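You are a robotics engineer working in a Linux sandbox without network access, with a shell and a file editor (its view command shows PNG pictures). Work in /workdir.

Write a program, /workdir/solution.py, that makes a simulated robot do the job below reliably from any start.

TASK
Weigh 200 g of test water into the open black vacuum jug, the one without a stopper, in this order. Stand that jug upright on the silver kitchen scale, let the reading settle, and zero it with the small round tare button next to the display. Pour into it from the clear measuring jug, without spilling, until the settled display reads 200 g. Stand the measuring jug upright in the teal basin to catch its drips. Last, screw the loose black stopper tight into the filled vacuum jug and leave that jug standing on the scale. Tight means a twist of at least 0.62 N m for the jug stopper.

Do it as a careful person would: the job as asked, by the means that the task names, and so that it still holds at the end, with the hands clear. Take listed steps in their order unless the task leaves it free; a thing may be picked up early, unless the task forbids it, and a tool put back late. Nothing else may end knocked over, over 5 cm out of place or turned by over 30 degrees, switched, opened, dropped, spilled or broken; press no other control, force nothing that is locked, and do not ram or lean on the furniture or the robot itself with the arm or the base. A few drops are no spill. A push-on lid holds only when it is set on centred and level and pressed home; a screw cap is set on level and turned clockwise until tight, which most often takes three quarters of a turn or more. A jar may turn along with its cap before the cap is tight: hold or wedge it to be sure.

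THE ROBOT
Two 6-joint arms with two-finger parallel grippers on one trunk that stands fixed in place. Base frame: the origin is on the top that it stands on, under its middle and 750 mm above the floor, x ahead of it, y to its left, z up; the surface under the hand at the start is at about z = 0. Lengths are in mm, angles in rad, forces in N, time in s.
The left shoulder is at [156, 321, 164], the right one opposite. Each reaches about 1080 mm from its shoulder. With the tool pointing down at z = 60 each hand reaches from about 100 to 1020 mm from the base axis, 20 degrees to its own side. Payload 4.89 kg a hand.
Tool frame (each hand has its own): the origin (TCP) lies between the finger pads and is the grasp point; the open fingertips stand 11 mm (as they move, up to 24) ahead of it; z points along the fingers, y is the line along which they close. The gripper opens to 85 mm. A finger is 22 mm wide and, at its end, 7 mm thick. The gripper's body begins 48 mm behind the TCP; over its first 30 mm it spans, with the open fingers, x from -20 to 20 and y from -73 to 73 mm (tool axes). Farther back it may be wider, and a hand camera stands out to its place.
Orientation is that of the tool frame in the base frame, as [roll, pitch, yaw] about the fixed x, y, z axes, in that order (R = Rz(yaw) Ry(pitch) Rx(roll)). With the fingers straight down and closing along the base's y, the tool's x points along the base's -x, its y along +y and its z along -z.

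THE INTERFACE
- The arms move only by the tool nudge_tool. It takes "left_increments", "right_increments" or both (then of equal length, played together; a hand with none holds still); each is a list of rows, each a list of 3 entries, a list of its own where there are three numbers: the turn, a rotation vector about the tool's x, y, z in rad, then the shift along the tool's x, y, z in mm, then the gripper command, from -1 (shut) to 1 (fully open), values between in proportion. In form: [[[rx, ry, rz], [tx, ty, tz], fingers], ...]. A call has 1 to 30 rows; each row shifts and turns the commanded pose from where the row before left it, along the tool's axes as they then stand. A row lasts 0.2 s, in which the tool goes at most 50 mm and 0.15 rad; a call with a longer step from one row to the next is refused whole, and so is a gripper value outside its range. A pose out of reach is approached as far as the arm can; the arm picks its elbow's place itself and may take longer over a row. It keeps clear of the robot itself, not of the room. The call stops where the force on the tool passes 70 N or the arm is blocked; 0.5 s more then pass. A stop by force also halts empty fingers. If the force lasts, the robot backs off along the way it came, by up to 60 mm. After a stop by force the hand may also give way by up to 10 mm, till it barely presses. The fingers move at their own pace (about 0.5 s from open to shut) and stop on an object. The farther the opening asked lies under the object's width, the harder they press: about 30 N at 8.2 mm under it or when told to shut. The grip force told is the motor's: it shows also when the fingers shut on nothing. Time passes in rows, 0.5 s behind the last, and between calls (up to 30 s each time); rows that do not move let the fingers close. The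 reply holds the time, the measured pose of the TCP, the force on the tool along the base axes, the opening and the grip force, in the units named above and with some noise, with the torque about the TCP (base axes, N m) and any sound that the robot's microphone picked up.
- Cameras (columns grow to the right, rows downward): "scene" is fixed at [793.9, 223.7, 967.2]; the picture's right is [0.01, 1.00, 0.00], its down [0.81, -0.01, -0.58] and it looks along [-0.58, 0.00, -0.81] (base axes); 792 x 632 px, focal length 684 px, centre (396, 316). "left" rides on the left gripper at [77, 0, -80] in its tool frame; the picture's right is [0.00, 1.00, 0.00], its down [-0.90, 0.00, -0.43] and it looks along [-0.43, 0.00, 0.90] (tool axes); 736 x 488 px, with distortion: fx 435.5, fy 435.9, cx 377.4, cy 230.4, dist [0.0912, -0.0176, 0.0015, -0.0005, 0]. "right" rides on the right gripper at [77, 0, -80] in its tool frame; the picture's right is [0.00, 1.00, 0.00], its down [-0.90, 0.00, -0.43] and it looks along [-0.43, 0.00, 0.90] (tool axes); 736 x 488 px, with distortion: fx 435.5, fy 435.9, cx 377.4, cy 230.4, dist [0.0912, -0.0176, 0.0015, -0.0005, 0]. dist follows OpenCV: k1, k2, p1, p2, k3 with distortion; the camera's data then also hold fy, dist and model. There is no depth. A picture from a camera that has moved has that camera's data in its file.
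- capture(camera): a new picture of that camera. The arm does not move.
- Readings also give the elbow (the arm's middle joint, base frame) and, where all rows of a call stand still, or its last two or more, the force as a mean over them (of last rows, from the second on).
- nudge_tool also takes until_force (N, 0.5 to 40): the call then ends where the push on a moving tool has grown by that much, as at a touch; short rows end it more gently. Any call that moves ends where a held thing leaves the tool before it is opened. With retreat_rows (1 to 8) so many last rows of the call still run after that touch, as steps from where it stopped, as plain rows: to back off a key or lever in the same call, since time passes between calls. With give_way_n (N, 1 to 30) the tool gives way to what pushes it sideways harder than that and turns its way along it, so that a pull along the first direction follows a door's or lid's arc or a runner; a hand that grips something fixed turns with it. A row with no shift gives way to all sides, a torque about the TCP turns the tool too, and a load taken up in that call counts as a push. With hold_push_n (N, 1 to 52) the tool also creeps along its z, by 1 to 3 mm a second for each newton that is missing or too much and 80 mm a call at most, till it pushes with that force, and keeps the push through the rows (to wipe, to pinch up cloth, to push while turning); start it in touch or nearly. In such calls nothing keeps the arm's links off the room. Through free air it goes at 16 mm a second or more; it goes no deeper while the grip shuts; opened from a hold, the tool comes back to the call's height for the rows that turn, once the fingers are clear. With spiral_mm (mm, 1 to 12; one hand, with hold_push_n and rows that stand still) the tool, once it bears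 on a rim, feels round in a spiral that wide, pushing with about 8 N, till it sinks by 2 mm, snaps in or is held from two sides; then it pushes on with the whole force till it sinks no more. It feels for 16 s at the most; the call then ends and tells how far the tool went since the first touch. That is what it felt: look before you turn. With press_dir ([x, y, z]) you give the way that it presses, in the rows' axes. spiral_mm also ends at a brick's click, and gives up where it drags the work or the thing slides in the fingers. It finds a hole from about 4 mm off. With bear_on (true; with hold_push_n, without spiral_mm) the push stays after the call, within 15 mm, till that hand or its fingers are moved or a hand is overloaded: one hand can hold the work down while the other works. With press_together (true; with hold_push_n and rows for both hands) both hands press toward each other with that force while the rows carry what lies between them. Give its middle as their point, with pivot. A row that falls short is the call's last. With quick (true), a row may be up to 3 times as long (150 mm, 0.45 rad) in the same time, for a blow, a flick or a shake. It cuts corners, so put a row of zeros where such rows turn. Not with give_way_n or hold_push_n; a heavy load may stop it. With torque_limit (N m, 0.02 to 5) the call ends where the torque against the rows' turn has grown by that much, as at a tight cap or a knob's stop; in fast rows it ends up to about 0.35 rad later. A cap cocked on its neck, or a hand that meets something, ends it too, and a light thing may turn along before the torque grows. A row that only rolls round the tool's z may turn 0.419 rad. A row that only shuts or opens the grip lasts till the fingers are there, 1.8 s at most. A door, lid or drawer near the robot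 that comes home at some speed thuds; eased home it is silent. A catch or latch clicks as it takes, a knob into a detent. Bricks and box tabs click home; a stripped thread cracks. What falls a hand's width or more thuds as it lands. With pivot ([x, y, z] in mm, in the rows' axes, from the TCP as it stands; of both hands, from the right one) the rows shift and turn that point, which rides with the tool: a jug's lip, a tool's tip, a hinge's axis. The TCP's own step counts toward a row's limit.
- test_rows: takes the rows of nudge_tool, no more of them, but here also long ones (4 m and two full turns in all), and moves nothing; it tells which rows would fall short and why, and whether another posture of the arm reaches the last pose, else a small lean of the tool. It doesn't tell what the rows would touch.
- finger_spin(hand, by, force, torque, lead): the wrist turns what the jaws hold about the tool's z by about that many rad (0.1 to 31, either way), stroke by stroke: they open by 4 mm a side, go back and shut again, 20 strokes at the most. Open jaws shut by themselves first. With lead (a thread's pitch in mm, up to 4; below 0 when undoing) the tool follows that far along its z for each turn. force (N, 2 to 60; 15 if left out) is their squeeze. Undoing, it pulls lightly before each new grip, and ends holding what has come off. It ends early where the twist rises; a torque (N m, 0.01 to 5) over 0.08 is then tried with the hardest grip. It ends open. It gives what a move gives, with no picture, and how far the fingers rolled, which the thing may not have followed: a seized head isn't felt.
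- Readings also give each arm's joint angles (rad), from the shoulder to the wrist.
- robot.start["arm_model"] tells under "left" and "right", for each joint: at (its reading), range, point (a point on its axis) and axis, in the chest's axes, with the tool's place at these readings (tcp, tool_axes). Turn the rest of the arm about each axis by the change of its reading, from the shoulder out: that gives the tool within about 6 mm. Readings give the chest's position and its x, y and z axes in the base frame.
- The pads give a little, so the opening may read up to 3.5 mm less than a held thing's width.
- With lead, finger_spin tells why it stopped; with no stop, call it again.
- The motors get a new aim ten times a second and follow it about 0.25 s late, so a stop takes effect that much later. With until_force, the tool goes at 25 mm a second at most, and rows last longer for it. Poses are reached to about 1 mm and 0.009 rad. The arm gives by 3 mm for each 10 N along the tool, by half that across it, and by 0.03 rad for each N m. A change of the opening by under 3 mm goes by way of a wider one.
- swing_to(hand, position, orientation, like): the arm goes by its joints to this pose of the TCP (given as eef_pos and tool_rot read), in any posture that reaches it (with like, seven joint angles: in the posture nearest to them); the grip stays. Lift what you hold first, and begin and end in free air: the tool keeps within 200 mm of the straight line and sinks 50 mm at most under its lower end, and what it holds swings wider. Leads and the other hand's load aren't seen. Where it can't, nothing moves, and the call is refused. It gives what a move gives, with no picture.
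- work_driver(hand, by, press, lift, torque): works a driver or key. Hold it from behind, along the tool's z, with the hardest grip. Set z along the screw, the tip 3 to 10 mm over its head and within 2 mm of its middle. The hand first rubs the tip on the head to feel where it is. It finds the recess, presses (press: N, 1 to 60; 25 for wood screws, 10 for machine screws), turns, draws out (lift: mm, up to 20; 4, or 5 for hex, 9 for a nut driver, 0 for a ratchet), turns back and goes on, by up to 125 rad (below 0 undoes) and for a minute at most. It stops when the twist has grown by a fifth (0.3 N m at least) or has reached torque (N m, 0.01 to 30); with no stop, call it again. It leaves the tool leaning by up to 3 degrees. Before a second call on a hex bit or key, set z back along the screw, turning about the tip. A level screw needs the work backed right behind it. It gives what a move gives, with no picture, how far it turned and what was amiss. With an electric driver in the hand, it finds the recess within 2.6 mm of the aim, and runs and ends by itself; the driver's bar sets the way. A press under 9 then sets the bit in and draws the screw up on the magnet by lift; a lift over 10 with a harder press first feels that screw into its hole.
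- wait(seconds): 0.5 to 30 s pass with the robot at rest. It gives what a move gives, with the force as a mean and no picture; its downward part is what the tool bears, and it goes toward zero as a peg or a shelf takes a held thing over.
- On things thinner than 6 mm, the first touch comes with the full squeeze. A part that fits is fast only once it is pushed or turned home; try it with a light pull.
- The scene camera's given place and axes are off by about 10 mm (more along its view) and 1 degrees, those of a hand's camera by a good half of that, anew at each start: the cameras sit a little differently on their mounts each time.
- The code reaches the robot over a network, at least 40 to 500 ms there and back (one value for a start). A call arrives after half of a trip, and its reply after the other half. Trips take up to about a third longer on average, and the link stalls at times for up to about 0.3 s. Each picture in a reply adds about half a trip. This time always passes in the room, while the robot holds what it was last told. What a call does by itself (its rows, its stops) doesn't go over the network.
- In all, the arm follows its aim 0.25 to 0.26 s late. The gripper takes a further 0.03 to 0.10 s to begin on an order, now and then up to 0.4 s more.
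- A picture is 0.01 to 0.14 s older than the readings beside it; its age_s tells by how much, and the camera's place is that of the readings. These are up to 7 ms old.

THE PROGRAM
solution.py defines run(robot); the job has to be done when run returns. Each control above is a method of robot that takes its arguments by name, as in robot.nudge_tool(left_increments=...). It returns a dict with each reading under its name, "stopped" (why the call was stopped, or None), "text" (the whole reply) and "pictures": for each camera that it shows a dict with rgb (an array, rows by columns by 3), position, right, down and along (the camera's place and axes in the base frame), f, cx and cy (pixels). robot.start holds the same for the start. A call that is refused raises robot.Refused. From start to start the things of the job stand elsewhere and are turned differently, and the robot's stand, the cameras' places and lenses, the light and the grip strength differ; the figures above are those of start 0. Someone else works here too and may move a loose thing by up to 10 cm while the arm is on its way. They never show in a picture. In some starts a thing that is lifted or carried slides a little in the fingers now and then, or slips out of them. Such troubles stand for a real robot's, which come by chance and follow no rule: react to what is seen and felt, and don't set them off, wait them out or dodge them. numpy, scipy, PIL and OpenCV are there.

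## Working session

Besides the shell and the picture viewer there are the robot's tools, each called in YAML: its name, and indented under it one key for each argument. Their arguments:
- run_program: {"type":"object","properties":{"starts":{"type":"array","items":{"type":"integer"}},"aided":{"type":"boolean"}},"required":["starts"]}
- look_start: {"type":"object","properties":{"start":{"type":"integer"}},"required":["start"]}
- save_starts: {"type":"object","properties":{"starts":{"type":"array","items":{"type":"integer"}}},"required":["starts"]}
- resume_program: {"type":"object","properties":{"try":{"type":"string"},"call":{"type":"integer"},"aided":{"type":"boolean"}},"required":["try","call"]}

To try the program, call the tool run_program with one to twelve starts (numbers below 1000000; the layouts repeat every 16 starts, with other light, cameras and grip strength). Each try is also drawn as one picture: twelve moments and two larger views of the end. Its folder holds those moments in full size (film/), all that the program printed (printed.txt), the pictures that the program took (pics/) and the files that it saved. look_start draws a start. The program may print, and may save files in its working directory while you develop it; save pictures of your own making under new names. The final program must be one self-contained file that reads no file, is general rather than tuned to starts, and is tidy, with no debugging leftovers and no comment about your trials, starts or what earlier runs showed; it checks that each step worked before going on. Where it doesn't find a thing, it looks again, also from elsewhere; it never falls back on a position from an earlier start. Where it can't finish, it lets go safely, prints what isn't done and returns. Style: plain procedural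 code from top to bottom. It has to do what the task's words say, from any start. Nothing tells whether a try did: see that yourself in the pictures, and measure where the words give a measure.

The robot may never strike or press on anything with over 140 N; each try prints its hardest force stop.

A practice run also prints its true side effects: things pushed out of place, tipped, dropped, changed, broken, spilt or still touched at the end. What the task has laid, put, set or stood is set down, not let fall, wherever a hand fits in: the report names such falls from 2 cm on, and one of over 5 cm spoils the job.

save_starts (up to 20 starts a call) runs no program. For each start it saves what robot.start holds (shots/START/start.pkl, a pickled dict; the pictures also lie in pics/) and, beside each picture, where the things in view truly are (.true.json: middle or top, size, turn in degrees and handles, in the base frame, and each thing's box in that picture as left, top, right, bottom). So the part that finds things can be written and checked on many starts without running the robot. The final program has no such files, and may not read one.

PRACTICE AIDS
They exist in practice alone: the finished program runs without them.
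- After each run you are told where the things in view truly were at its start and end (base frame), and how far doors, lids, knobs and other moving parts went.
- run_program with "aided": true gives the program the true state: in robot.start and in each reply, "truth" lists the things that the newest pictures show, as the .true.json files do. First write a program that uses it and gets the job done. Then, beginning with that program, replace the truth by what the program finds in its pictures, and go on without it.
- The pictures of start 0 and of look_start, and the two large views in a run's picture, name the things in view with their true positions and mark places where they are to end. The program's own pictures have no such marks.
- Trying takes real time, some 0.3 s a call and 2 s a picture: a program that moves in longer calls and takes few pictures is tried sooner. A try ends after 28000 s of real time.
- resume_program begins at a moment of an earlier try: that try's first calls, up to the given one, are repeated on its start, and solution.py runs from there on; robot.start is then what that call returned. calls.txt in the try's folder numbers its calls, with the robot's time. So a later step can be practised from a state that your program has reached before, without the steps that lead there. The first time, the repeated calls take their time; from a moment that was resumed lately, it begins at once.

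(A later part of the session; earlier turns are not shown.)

```bash
cd /workdir; grep DEPTH runs/021_*/log.txt; ls runs | tail -8; cat dev/exp11.py
```

```text
runs/021_start32/log.txt:73 151s DEPTH 0 False z 200.3 -> 201.0 w 77.9 77.9 [-1.19 -1.96  0.69] [ 0.  0. -1.]
runs/021_start32/log.txt:78 158s DEPTH -1.5 False z 198.5 -> 200.3 w 78.3 78.1 [ 1.25 -1.03  4.96] [ 0.  0. -1.]
runs/021_start32/log.txt:83 166s DEPTH -3 False z 197.5 -> 200.8 w 78.1 78.1 [-2.77 -3.27  8.56] [ 0.  0. -1.]
runs/021_start32/log.txt:88 174s DEPTH -4.5 False z 195.7 -> 197.9 w 79.8 79.8 [-1.69 -0.76  5.62] [ 0.  0. -1.]
runs/021_start32/log.txt:93 182s DEPTH -6 False z 194.2 -> 196.1 w 81.2 81.2 [ 1.86 -2.6   6.28] [ 0.  0. -1.]
runs/021_start32/log.txt:98 190s DEPTH -8 False z 191.8 -> 193.3 w 83.3 83.3 [-0.85 -0.34  3.5 ] [ 0.  0. -1.]
runs/021_start32/log.txt:103 198s DEPTH -10 False z 190.5 -> 193.3 w 82.8 82.8 [ 1.95 -2.81  7.84] [ 0.  0. -1.]
runs/021_start38/log.txt:74 155s DEPTH 0 False z 200.3 -> 201.1 w 78.3 78.3 [1.08 0.64 0.05] [ 0.  0. -1.]
runs/021_start38/log.txt:79 162s DEPTH -1.5 False z 198.8 -> 200.3 w 78.1 78.1 [-0.12 -1.56  2.72] [ 0.  0. -1.]
runs/021_start38/log.txt:84 169s DEPTH -3 False z 198.3 -> 200.1 w 78.1 78.1 [-0.94 -0.29  5.47] [ 0.  0. -1.]
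runs/021_start38/log.txt:89 177s DEPTH -4.5 False z 195.3 -> 198.0 w 79.9 79.9 [-1.6  -0.9   6.04] [ 0.  0. -1.]
runs/021_start38/log.txt:94 184s DEPTH -6 False z 194.8 -> 197.4 w 80.3 80.3 [ 0.19 -2.97  7.75] [ 0.  0. -1.]
runs/021_start38/log.txt:99 192s DEPTH -8 False z 192.2 -> 194.8 w 82.6 82.6 [ 1.27 -2.47  5.08] [ 0.  0. -1.]
runs/021_start38/log.txt:104 199s DEPTH -10 False z 191.0 -> 192.2 w 84.1 84.1 [-0.8  -1.26  5.43] [ 0.  0. -1.]
019_start36
019_start38
020_start34
020_start39
020_start43
020_start45
021_start32
021_start38

# experiment: collar width against grip depth
def probe():
    hand = 'left'; find(hand, 'scale'); jug = find(hand, 'jug')
    relative, goal, kind = plan_jug_move(hand, jug, jug_goal())
    travel(hand, raised(compose(frame(jug), relative), 50)); jug = confirm(hand, 'jug')
    grasp = compose(frame(jug), relative); trim(hand, raised(grasp, 50)); close_in(hand, grasp)
    for d in (0, -1.5, -3, -4.5, -6, -8, -10):
        t = feel(hand, raised(grasp, d), 5, 1); wait(.5); p = measured(hand)[0]
        w = set_fingers(hand, SHUT); wait(1); say('DEPTH', d, t, 'z %.1f -> %.1f' % (p[2], measured(hand)[0][2]), 'w', w, width(hand), reading(hand, 'mean force'), grasp[1][:, 2])
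        set_fingers(hand, OPEN)
        if t: break
    move(hand, raised(grasp, 80))
STEPS = [STEPS[0], ('probe', probe)]; TRIES = 1
```

```bash
cd /workdir; wc -l src/*; cat src/a_motion.py
```

```text
  545 src/a_motion.py
  484 src/b_vision.py
  622 src/c_job.py
 1651 total
"""Weigh 200 g of water into the open vacuum jug and screw its stopper in.

Lengths are in mm and angles in rad. The place of a thing is [x, y, z, heading]: the
middle of its foot, and the way that its handle points (the scale: away from its display).
A pose is a pair of a position and a rotation matrix.
"""
from contextlib import suppress
from functools import cache, partial
from itertools import combinations, product
from types import SimpleNamespace

import cv2
import numpy as np
from numpy import cos, pi, radians, sin
from scipy.optimize import least_squares, minimize
from scipy.signal import fftconvolve
from scipy.spatial import cKDTree
from scipy.spatial.distance import cdist
from scipy.spatial.transform import Rotation

TARGET_GRAMS = 200
FINAL_TORQUE = 0.85  # N m: with a margin over the 0.62 that counts as tight
SCREW_PUSH = 8.0  # N
READY_TILT, DRY_TILT, STEEPEST_TILT = 20.0, 47.0, 85.0  # degrees; the measuring jug does not run up to the second
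GRAMS_A_DEGREE, LAST_GRAMS = 21.0, 7

UP = np.array([0.0, 0.0, 1.0])
BENCH = (60, 700), (-560, 720)
BRACKET = (-80, -25, 95), (72, 25, 112)  # on the robot's mast
EQUIPMENT = 370.0, 415.0, 410.0  # tall equipment may stand ahead of this point, to its left and below it
NEARBY, FAR = 15.0, 130.0
SLIDE = 6.0  # a load that seems to have moved more than this has slid in the fingers
TRIES = 5
OPEN, HANDLE_OPENING, SHUT = 85.0, 55.0, 0.0
CARRYING = {"speed": 22.0, "spin_speed": 0.08}
NOTHING = np.zeros((0, 4))
JOINTS = [0, 1, 3, 4, 5, 6]
UPPER_ARM = 9  # so many balls stand for it
USUAL_POSTURE = np.array([0.0, -0.4, 0.0, 1.6, 1.2, pi / 2, 0.0])
REST = {"left": np.array([540.0, 200.0, 520.0]), "right": np.array([540.0, -215.0, 470.0])}
WATCH = np.array([600.0, -250.0, 520.0])  # from here the right camera sees the scale while the left hand is over it

# Views of the bench that keep the shoulders from swinging over it: the point looked at, heading and pitch in degrees.
OVERVIEWS = {
    "left": [((490, 260), 0, 70), ((265, 270), 0, 80), ((280, 350), 90, 70), ((300, 70), -90, 70)],
    "right": [((490, -180), 0, 70), ((265, -150), 0, 80), ((330, -20), 90, 72), ((330, -280), -90, 70)],
}

WORDS = {"jug": "vacuum jug", "measure": "measuring jug", "basin": "basin", "stopper": "stopper",
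         "stack": "stack of jug bases", "scale": "scale"}

# Round things as (radius, height) outlines and rings that show clearly; handles as middle lines and half sizes.
OUTLINE = {
    "jug": [(61, 0), (66, 20), (67.5, 50), (62, 100), (53, 150), (46, 170), (37, 189), (39, 195), (30, 200)],
    "measure": [(48.5, 0), (60, 145)],
    "basin": [(78, 0), (110, 56)],
    "stopper": [(27, 0), (35.5, 15), (35.5, 24), (20, 30), (1, 33)],
    "stack": [(60, 0), (60, 108), (1, 108)],
}
RINGS = {
    "jug": [(38, 198.5), (30, 199.5)],
    "measure": [(59.5, 146), (48.5, 0.5), (41.5, 15)],
    "basin": [(110.5, 53)],
    "stopper": [(34.5, 24)],
    "stack": [(56.5, 108), (39, 79), (52, 82), (31.5, 84)],
    "scale": [(8.5, 20.5)],
}
HANDLE = {
    "jug": [(40, 193), (55, 193), (70, 186), (85, 170), (97, 148), (101, 122), (97, 95), (88, 73), (70, 52)],
    "measure": [(61, 134), (80, 134), (90, 130), (95, 120), (95, 30)],
}
# How well a picture must fit to count, and the height and distance at which a thing is looked at.
GOOD_FIT = {"jug": 0.27, "measure": 0.29, "basin": 0.45, "stopper": 0.38, "stack": 0.42, "scale": 0.42}
GOOD_HOLD = {"jug": 0.25, "measure": 0.35}
SIGHT = {"jug": (190, 270), "measure": (80, 350), "basin": (30, 420), "stopper": (20, 350), "scale": (20, 380)}
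HANDLE_HALVES = {"jug": np.array([4.5, 10.5, 4.5]), "measure": np.array([6.0, 10.5, 6.5])}
JUG_TOP, JUG_SPOUT = 200.0, 60.0
BASIN_FLOOR = 4.0
STOPPER_GRIP = 32.0
MEASURE_LIP = np.array([-71.0, 0.0, 145.0])
MEASURE_RIM = 58.0, 59.9
# The red ticks on the measuring jug: height, and the angles in degrees from the handle at which each begins and ends.
TICKS = [(67.7, -110.5, -93), (81.5, -110.5, -100.5), (95.2, -110.5, -93), (108.7, -110.5, -100.5), (122, -110.5, -93)]

# The scale's own frame has its origin under the tare button.
BUTTON = np.array([0.0, 0.0, 21.0])
PAN = np.array([85.0, 52.0, 18.0])
PLATE, PLATE_HALVES = np.array([67.0, 52.0, 18.0]), (89.2, 79.2)
DISPLAY, DISPLAY_HALVES = np.array([0.0, 52.0, 18.5]), (11.8, 29.8)

# The display's type: the ten digits and the "g", each ten columns wide.
TYPE = [
    "   ....      ...      .....     ..++.        ...   .++...+.    ....   ..+++..+.   ..++..    .....             ",
    " .+####+    .###.    .#####+   .#####+.     .###.  +######+   +####+  +########. .######.  .#####+            ",
    " +##++##.  +####.   .###++##. .###++##+     +###.  ###.....  .##++##. .+++++###. ###..+#+  ###.+##.           ",
    " ##.  +#+ .++.##.   .##.  +#+ .##.  +#+    .####   ##.       ##+  ...       +#+ .##.  .## .##.  +#+   .... .. ",
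    ".##.  .##  . .##.    .    +#+       +#+   .#++##   ##.      .##.           .#+  .##.  .#+ .##   .##  .###++##.",
    ".##   .##     ##.        .##.      .##.   +#..##   ######+  .##.+++.      .##.   .##..##. .##   .##  ##+  +##.",
    ".##   .##.    ##.       .+#+     .###.   .#+ .##   ####+##+ .#######.     +#+     #####+  .##+  +##..##.   ##.",
    ".##   .##.    ##.      .##+      .+##+. .#+  .##   .+.  .##..##+  +##    .##.    +##..+#.  +###+###..##    +#.",
    ".##   .##     ##.     .##+          +#+ +#+  .##.        ##..##.  .##.   +##    .##.  .##.  .++..## .##    +#.",
    " ##.  .#+     ##.    .##+      .    .##.#########+       ##..##.   ##.   ##+    .##    ##.      .#+ .##    +#.",
    " +#.  +#+     ##.    ##+      .##.  .## .+++++##+. ++.  .##. +#.  .##   .##.    .##.  .##. ..   +#.  ##.  .##.",
    " .##++##   ..+##+.. .###++++.  ###++##+      .##   ###++##+  .##++##+   .##      ##+..##+  +##++#+   +##+++##.",
    "  .####.   +######+ .#######+  .+####+        #+   .+####+    .####+    .#+      .+####+    +###+     ++++.+#.",
    "    ..                            ..                  ..         .                  ..        .            +#.",
    "                                                                                                     .+.   ## ",
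]

# The hand as balls (x, y, z, radius) in the tool frame: palm, side box, camera and body.
HAND_BALLS = np.array([(0, 0, -70, 24), (-34, 0, -92, 21), (-34, 0, -108, 21), (82, 0, -98, 21), (55, 0, -113, 14),
                       (0, 0, -130, 40), (0, 0, -165, 40), (0, 0, -200, 40)], float)

bot = SimpleNamespace()


class Setback(Exception):
    """Something did not go as planned."""


# ---------------------------------------------------------------- geometry

def heading(angle):
    return np.array([cos(angle), sin(angle), 0.0])


def unit(vector):
    return vector / np.linalg.norm(vector)


def turn(vector):
    return cv2.Rodrigues(np.asarray(vector, float))[0]


def turn_vector(matrix):
    return cv2.Rodrigues(matrix)[0].ravel()


def wrap(angle):
    return (angle + pi) % (2 * pi) - pi


def frame(place):
    return place[:3], turn(UP * place[3])


def place_of(pose):
    return np.r_[pose[0], np.arctan2(pose[1][1, 0], pose[1][0, 0])]


def compose(outer, inner):
    return outer[0] + outer[1] @ inner[0], outer[1] @ inner[1]


def inverse(pose):
    return -pose[0] @ pose[1], pose[1].T


def carried(pose, points):
    """Points given in a pose's own frame, in the frame around it."""
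    return np.asarray(points, float) @ pose[1].T + pose[0]


def seen_from(pose, points):
    return (points - pose[0]) @ pose[1]


def on_thing(place, points):
    return carried(frame(place), points)


def tool_axes(camera_side, lean=0.0, lean_to=0.0):
    """Fingers down, the camera towards one heading and the wrist leaning towards another."""
    return turn(heading(lean_to + pi / 2) * lean) @ turn(UP * camera_side) @ np.diag([1.0, -1.0, -1.0])


def backed_off(pose, distance):
    return pose[0] - distance * pose[1][:, 2], pose[1]


def raised(pose, height):
    return pose[0] + height * UP, pose[1]


def along_line(corners, step):
    """Evenly spaced points on a line through the corners."""
    corners = np.asarray(corners, float)
    length = np.r_[0, np.cumsum(np.linalg.norm(np.diff(corners, axis=0), axis=1))]
    marks = np.linspace(0, length[-1], int(length[-1] / step) + 2)
    return np.stack([np.interp(marks, length, column) for column in corners.T], axis=1)


def ring(radius, height, step):
    angles = np.linspace(-pi, pi, int(2 * pi * radius / step) + 3, endpoint=False)
    return np.stack([radius * cos(angles), radius * sin(angles), np.full(len(angles), height)], axis=1)


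def block(low, high, step=12):
    grid = np.meshgrid(*[np.linspace(a, b, int((b - a) / step) + 2) for a, b in zip(low, high)])
    return np.stack(grid, axis=-1).reshape(-1, 3)


@cache
def surface(name, step=12):
    """Points on a thing, in its own frame."""
    if name == "scale":
        return block(PLATE - (*PLATE_HALVES, 0), PLATE + (*PLATE_HALVES, 0))
    parts = [ring(radius, height, step) for radius, height in along_line(OUTLINE[name], step)]
    if name in HANDLE:
        line = along_line(HANDLE[name], step)
        parts += [np.stack([line[:, 0] + 5, np.full(len(line), side), line[:, 1] + 3], axis=1) for side in (-10, 10)]
        parts.append([(-JUG_SPOUT, 0, JUG_TOP)] if name == "jug" else [MEASURE_LIP])
    return np.vstack(parts)


def sweep(start, end, laps=0, speed=40.0, spin_speed=0.13):
    """Poses, one a row, that ease from start to end; laps adds whole turns about the vertical."""
    change = end[1] @ start[1].T
    quaternion = Rotation.from_matrix(change).as_quat()
    spin = wrap(2 * np.arctan2(quaternion[2], quaternion[3]))
    tilt = turn_vector(turn(-spin * UP) @ change)
    spin -= laps * np.copysign(2 * pi, spin)
    effort = max(np.linalg.norm(end[0] - start[0]) / speed, np.hypot(spin, np.linalg.norm(tilt)) / spin_speed)
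    shares = (1 - cos(np.linspace(0, pi, int(1.6 * effort) + 2)[1:])) / 2
    return [(start[0] + s * (end[0] - start[0]), turn(spin * s * UP) @ turn(tilt * s) @ start[1]) for s in shares]


def route(stations, laps=0, **pace):
    """Sweeps through the stations; the laps go to the leg that turns most."""
    legs = list(zip(stations, stations[1:]))
    main = np.argmax([np.linalg.norm(a[1] - b[1]) for a, b in legs])
    return [pose for k, (a, b) in enumerate(legs) for pose in sweep(a, b, laps * (k == main), **pace)]


# ---------------------------------------------------------------- reach and clearance

def skeleton(hand, angles):
    """Points on the joints' axes, these axes and the tool's pose, for given joint angles."""
    model = bot.arms[hand]
    rotation, shift = bot.chest
    points, axes = [], []
    for joint in JOINTS:
        points.append(rotation @ model["point"][joint] + shift)
        axes.append(rotation @ model["axis"][joint])
        step = turn(axes[-1] * (angles[joint] - model["at"][joint]))
        rotation, shift = step @ rotation, step @ (shift - points[-1]) + points[-1]
    return np.array(points), np.array(axes), (rotation @ model["tcp"] + shift, rotation @ model["tool_axes"].T)


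def posture(hand, pose, angles, limits=True):
    """The joint angles near the given ones that reach the pose, or None."""
    angles = np.array(angles, float)
    for _ in range(30):
        points, axes, (position, rotation) = skeleton(hand, angles)
        error = np.r_[(pose[0] - position) / 300, turn_vector(pose[1] @ rotation.T)]
        if np.abs(error).max() < 0.004:
            low, high = bot.arms[hand]["range"][JOINTS].T
            free = np.all((angles[JOINTS] > low + 0.1) & (angles[JOINTS] < high - 0.1))
            return angles if not limits or (free and angles[3] > 0.3 and sin(angles[5]) > 0.25) else None
        jacobian = np.c_[np.cross(axes, position - points) / 300, axes].T
        step = np.linalg.solve(jacobian.T @ jacobian + 1e-4 * np.eye(6), jacobian.T @ error)
        angles[JOINTS] += step / max(1.0, np.abs(step).max() / 0.4)
    return None


def arm_balls(hand, angles):
    """The arm's links as balls (x, y, z, radius), from the shoulder to the flange."""
    base, shoulder, elbow, forearm_end, wrist, flange = skeleton(hand, angles)[0]
    outer_elbow = elbow + 0.95 * (shoulder - base)
    links = [(shoulder, outer_elbow, 85, UPPER_ARM), (outer_elbow, elbow, 75, 3), (elbow, forearm_end, 70, 9),
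             (forearm_end, wrist, 55, 4), (wrist, flange, 50, 3)]
    return np.vstack([np.c_[np.linspace(a, b, count), np.full(count, radius)] for a, b, radius, count in links])


def fingertip(opening):
    """How far the fingertips stand ahead of the TCP."""
    return np.interp(opening, [0, 30, 55, 71, 85], [23, 23, 20, 16.5, 11])


def hand_balls(hand, pose, load=None):
    """A hand at a pose, with the points of its load, as balls in the base frame."""
    half, tip, load = width(hand) / 2, fingertip(width(hand)), load or bot.load[hand]
    finger = np.array([(0, half + 2, tip - 10, 12), (0, half + 4, tip - 30, 13), (0, 0.7 * half + 16, tip - 52, 17),
                       (0, 0.28 * half + 41, -64, 21)])
    points = carried(load.pose, surface(load.name, 20)) if load else np.zeros((0, 3))
    balls = np.vstack([HAND_BALLS, finger, finger * (1, -1, 1, 1), np.c_[points, np.zeros(len(points))]])
    return np.c_[carried(pose, balls[:, :3]), balls[:, 3]]


def gaps_between(balls, others):
    return cdist(balls[:, :3], others[:, :3]) - balls[:, 3:] - others[:, 3]


def obstacles(ignore=()):
    """The robot's mast and feet and the things found so far, as a tree of points."""
    parts = [block(*BRACKET)]
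    parts += [ring(45 if z < 95 else 15, z, 12) for z in range(0, 900, 15)]
    for model in bot.arms.values():
        foot = (bot.chest[0] @ model["point"][0] + bot.chest[1]) * (1, 1, 0)
        parts += [ring(75, z, 15) + foot for z in range(0, 60, 15)]
    ignore = [*ignore, *(load.name for load in bot.load.values() if load)]
    parts += [on_thing(place, surface(name)) for name, place in bot.places.items() if name not in ignore]
    return cKDTree(np.vstack(parts))


def clearance(hand, poses, room, load=None, angles=None, other=None):
    """The least gap that hand, arm and load leave along the poses; far below zero if out of reach."""
    angles = joint_angles(hand) if angles is None else angles
    if other is None:
        idle = "right" if hand == "left" else "left"
        other = np.vstack([arm_balls(idle, joint_angles(idle)), hand_balls(idle, bot.aim[idle])])
    least = np.inf
    for pose in poses:
        angles = posture(hand, pose, angles)
        if angles is None:
            return -1000.0
        arm, grasping = arm_balls(hand, angles), hand_balls(hand, pose, load)
        balls = np.vstack([arm, grasping])
        gaps = room.query(balls[:, :3], distance_upper_bound=150)[0] - balls[:, 3]
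        # The shoulder follows its path closely, so a small gap is ample there.
        gaps[0] *= 3
        # The robot keeps a distance between its arms, and a wider one at their big links.
        apart = gaps_between(balls, other) - np.where(np.maximum(balls[:, 3:], other[:, 3]) > 60, 25, 15)
        corner = np.linalg.norm(np.maximum((arm[:, :3] - bot.corner) * (-1, -1, 1), 0), axis=1) - arm[:, 3]
        own = gaps_between(arm[:UPPER_ARM], grasping)
        least = min(least, gaps.min(), apart.min(initial=np.inf), corner.min(), own.min())
    return least


def usual_posture(hand, pose):
    """The joint angles at a pose, the last one within half a turn of zero."""
    side = np.arctan2(pose[1][1, 0], pose[1][0, 0])
    angles = USUAL_POSTURE
    for between in sweep((REST[hand], tool_axes(pi)), (pose[0], turn(UP * (pi - side)) @ pose[1]), speed=200, spin_speed=0.5):
        angles = posture(hand, between, angles, limits=False)
        if angles is None:
            return None
    angles[6] += (side - pi) * (1 if hand == "left" else -1)
    angles = posture(hand, pose, angles, limits=False)
    return None if angles is None else np.r_[angles[:6], wrap(angles[6])]


def room_at(hand, poses, room, load=None, other=None):
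    """The clearance along poses that the hand has yet to travel to."""
    angles = usual_posture(hand, poses[0])
    return -1000.0 if angles is None else clearance(hand, poses, room, load, angles, other)


def taken_up(hand, poses, load=None):
    """The balls that hand and arm will take up at some poses."""
    postures = [usual_posture(hand, pose) for pose in poses]
    return np.vstack([hand_balls(hand, pose, load) for pose in poses]
                     + [arm_balls(hand, angles) for angles in postures if angles is not None])


def roomiest(options, rate, enough=15.0, least=-4.0):
    """The first option that leaves enough room, or else the one that leaves most."""
    best, most = None, least
    for option in options:
        room = rate(option)
        if room >= enough:
            return option
        if room > most + 0.5:
            best, most = option, room
    if best is None:
        raise Setback("there is no room for the hand")
    return best


# ---------------------------------------------------------------- moving

def reading(hand, name):
    return np.array(bot.reply[f"{hand}_{name}"], float)


def width(hand):
    return float(reading(hand, "width"))


def joint_angles(hand):
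    return reading(hand, "joint angles")


def measured(hand):
    return reading(hand, "eef_pos"), Rotation.from_euler("xyz", reading(hand, "tool_rot")).as_matrix()


def wait(seconds):
    bot.reply = bot.robot.wait(seconds=seconds)


def weight(hand):
    """What the hand bears, in N."""
    wait(1.5)
    return -reading(hand, "mean force")[2]


def increments(hand, poses):
    """The rows that take a hand on through the poses, as the argument of a call."""
    rows = [[turn_vector(step[1]).tolist(), step[0].tolist(), 2 * bot.opening[hand] / OPEN - 1]
            for step in (compose(inverse(a), b) for a, b in zip([bot.aim[hand], *poses], poses))]
    return {f"{hand}_increments": rows}


def in_reach(hand, poses):
    """Whether the robot, which keeps a distance of its own between the arms, would play the poses to their end."""
    some = poses[::-(len(poses) // 30 + 1)][::-1]
    return "fall short" not in bot.robot.test_rows(**increments(hand, some))["text"]


def follow(hand, poses, **options):
    """Play the poses, one a row. Tells why the arm stopped early, or None."""
    for first in range(0, len(poses), 30):
        start, part = bot.aim[hand], poses[first:first + 30]
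        bot.reply = bot.robot.nudge_tool(**increments(hand, part), **options)
        last = bot.aim[hand] = part[-1]
        if "out of reach" in bot.reply["text"]:
            bot.aim[hand] = measured(hand)
            raise Setback(f"the {hand} arm fell short")
        if bot.reply["stopped"] or "hold_push_n" in options:
            straight = np.allclose(start[1], last[1], atol=1e-4) and "hold_push_n" not in options
            bot.aim[hand] = (measured(hand)[0], last[1]) if straight else measured(hand)
        if bot.reply["stopped"]:
            return bot.reply["stopped"]
    return None


def go(hand, poses):
    """Play poses that lie in free air."""
    why = follow(hand, poses)
    if why:
        raise Setback(f"the {hand} arm was stopped on its way ({why})")


def move(hand, pose, **pace):
    go(hand, sweep(bot.aim[hand], pose, **pace))


def feel(hand, pose, force, step=4.0):
    """Go straight towards the pose until the push has grown by force. Tells whether it touched."""
    start = bot.aim[hand][0]
    count = int(np.linalg.norm(pose[0] - start) / step) + 1
    return bool(follow(hand, [(p, pose[1]) for p in np.linspace(start, pose[0], count + 1)[1:]], until_force=force))


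def trim(hand, pose, tolerance=0.8):
    """Correct the small error with which a pose has been reached."""
    for _ in range(3):
        wait(0.5)
        position, rotation = bot.aim[hand] = measured(hand)
        if np.linalg.norm(position - pose[0]) < tolerance and np.linalg.norm(turn_vector(rotation.T @ pose[1])) < 0.008:
            break
        move(hand, pose)
    bot.aim[hand] = pose


def set_fingers(hand, opening):
    """Open or shut the fingers, and tell the width at which they stand."""
    bot.opening[hand] = opening
    follow(hand, [bot.aim[hand]] * 2)
    return width(hand)


def travel(hand, pose, least=-4.0, **pace):
    """Go to a pose by a way that keeps clear of everything known: straight, or up, across and down."""
    start, room = bot.aim[hand], obstacles()
    ways = [[start, pose]]
    for height in (280, 360, 440, 520):
        if height > min(start[0][2], pose[0][2]):
            ways.append([start] + [raised(end, max(0, height - end[0][2])) for end in (start, pose)] + [pose])
    middle = (start[0] + pose[0]) / 2
    ways += [[start, (np.array([x, middle[1], max(middle[2], 430)]), start[1]), pose] for x in (260, 380)]

    def rate(poses):
        free = clearance(hand, poses[::2] + poses[-1:], room)
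        return free if free < least or in_reach(hand, poses) else -1000.0

    go(hand, roomiest((route(way, laps, **pace) for way in ways for laps in (0, 1)), rate, least=least))


def try_travel(hand, pose):
    """Travel to a pose if there is a clear way. Tells whether the hand got there."""
    try:
        travel(hand, pose, least=min(8.0, clearance(hand, [bot.aim[hand]], obstacles()) - 3))
    except Setback:
        if bot.reply["stopped"]:
            raise
        return False
    return True


def rest(hand, other=None):
    """Withdraw a hand; if the balls that the other arm will take up are given, so as to leave room for them."""
    room = obstacles()
    options = [(REST[hand] + (x, y, 0), tool_axes(pi)) for x, y in ((0, 0), (-80, 0), (-160, 0), (-40, 70), (-80, 130))]
    travel(hand, options[0] if other is None else roomiest(options, lambda pose: room_at(hand, [pose], room, other=other), 35))


def get_ready(hand):
    """Bring the arm from its start, high over the bench, to its resting pose in the usual posture."""
    goal = (REST[hand], tool_axes(pi))
    start = bot.aim[hand]
    high = raised(start, max(0, goal[0][2] + 20 - start[0][2]))
    poses = route([start, high, (np.array([goal[0][0], high[0][1], high[0][2]]), high[1]), goal])
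    usual, angles = posture(hand, goal, USUAL_POSTURE), joint_angles(hand)
    for pose in poses:
        angles = None if angles is None else posture(hand, pose, angles)
    if angles is not None and np.abs(angles - usual).max() < 0.1:
        go(hand, poses)
        return
    angles = joint_angles(hand)
    for between in np.linspace(angles, usual, int(np.abs(usual - angles).max() / 0.5) + 2)[1:]:
        position, rotation = skeleton(hand, between)[2]
        bot.reply = bot.robot.swing_to(hand=hand, position=position.tolist(), like=between.tolist(),
                                       orientation=Rotation.from_matrix(rotation).as_euler("xyz").tolist())
        if bot.reply["stopped"]:
            raise Setback(f"the {hand} arm could not swing into its working posture")
    bot.aim[hand] = measured(hand)
    trim(hand, goal)


def given_pose(picture):
    """The camera's place and axes as the robot tells them."""
    axes = np.stack([picture[key] for key in ("right", "down", "along")], axis=1)
    return np.array(picture["position"], float), Rotation.from_matrix(axes).as_matrix()


def connect(robot):
    start = bot.reply = robot.start
    bot.robot = robot
    bot.arms = {hand: {key: np.array(value, float) for key, value in model.items()}
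                for hand, model in start["arm_model"].items()}
    bot.chest = np.array(start["chest axes"], float).T, np.array(start["chest position"], float)
    bot.aim = {hand: measured(hand) for hand in REST}
    bot.opening = {hand: OPEN for hand in REST}
    bot.places = {}
    bot.corner = np.array(EQUIPMENT)
    bot.tare_pressed = False
    bot.brink = DRY_TILT  # the tilt at which the water is thought to begin to run
    bot.screwed = 0.0  # how far the stopper has turned freely
    bot.load = {hand: None for hand in REST}
    bot.mount = {hand: compose(inverse(bot.aim[hand]), given_pose(start["pictures"][hand])) for hand in REST}
    bot.correction = {hand: (np.zeros(3), np.eye(3)) for hand in REST}
```

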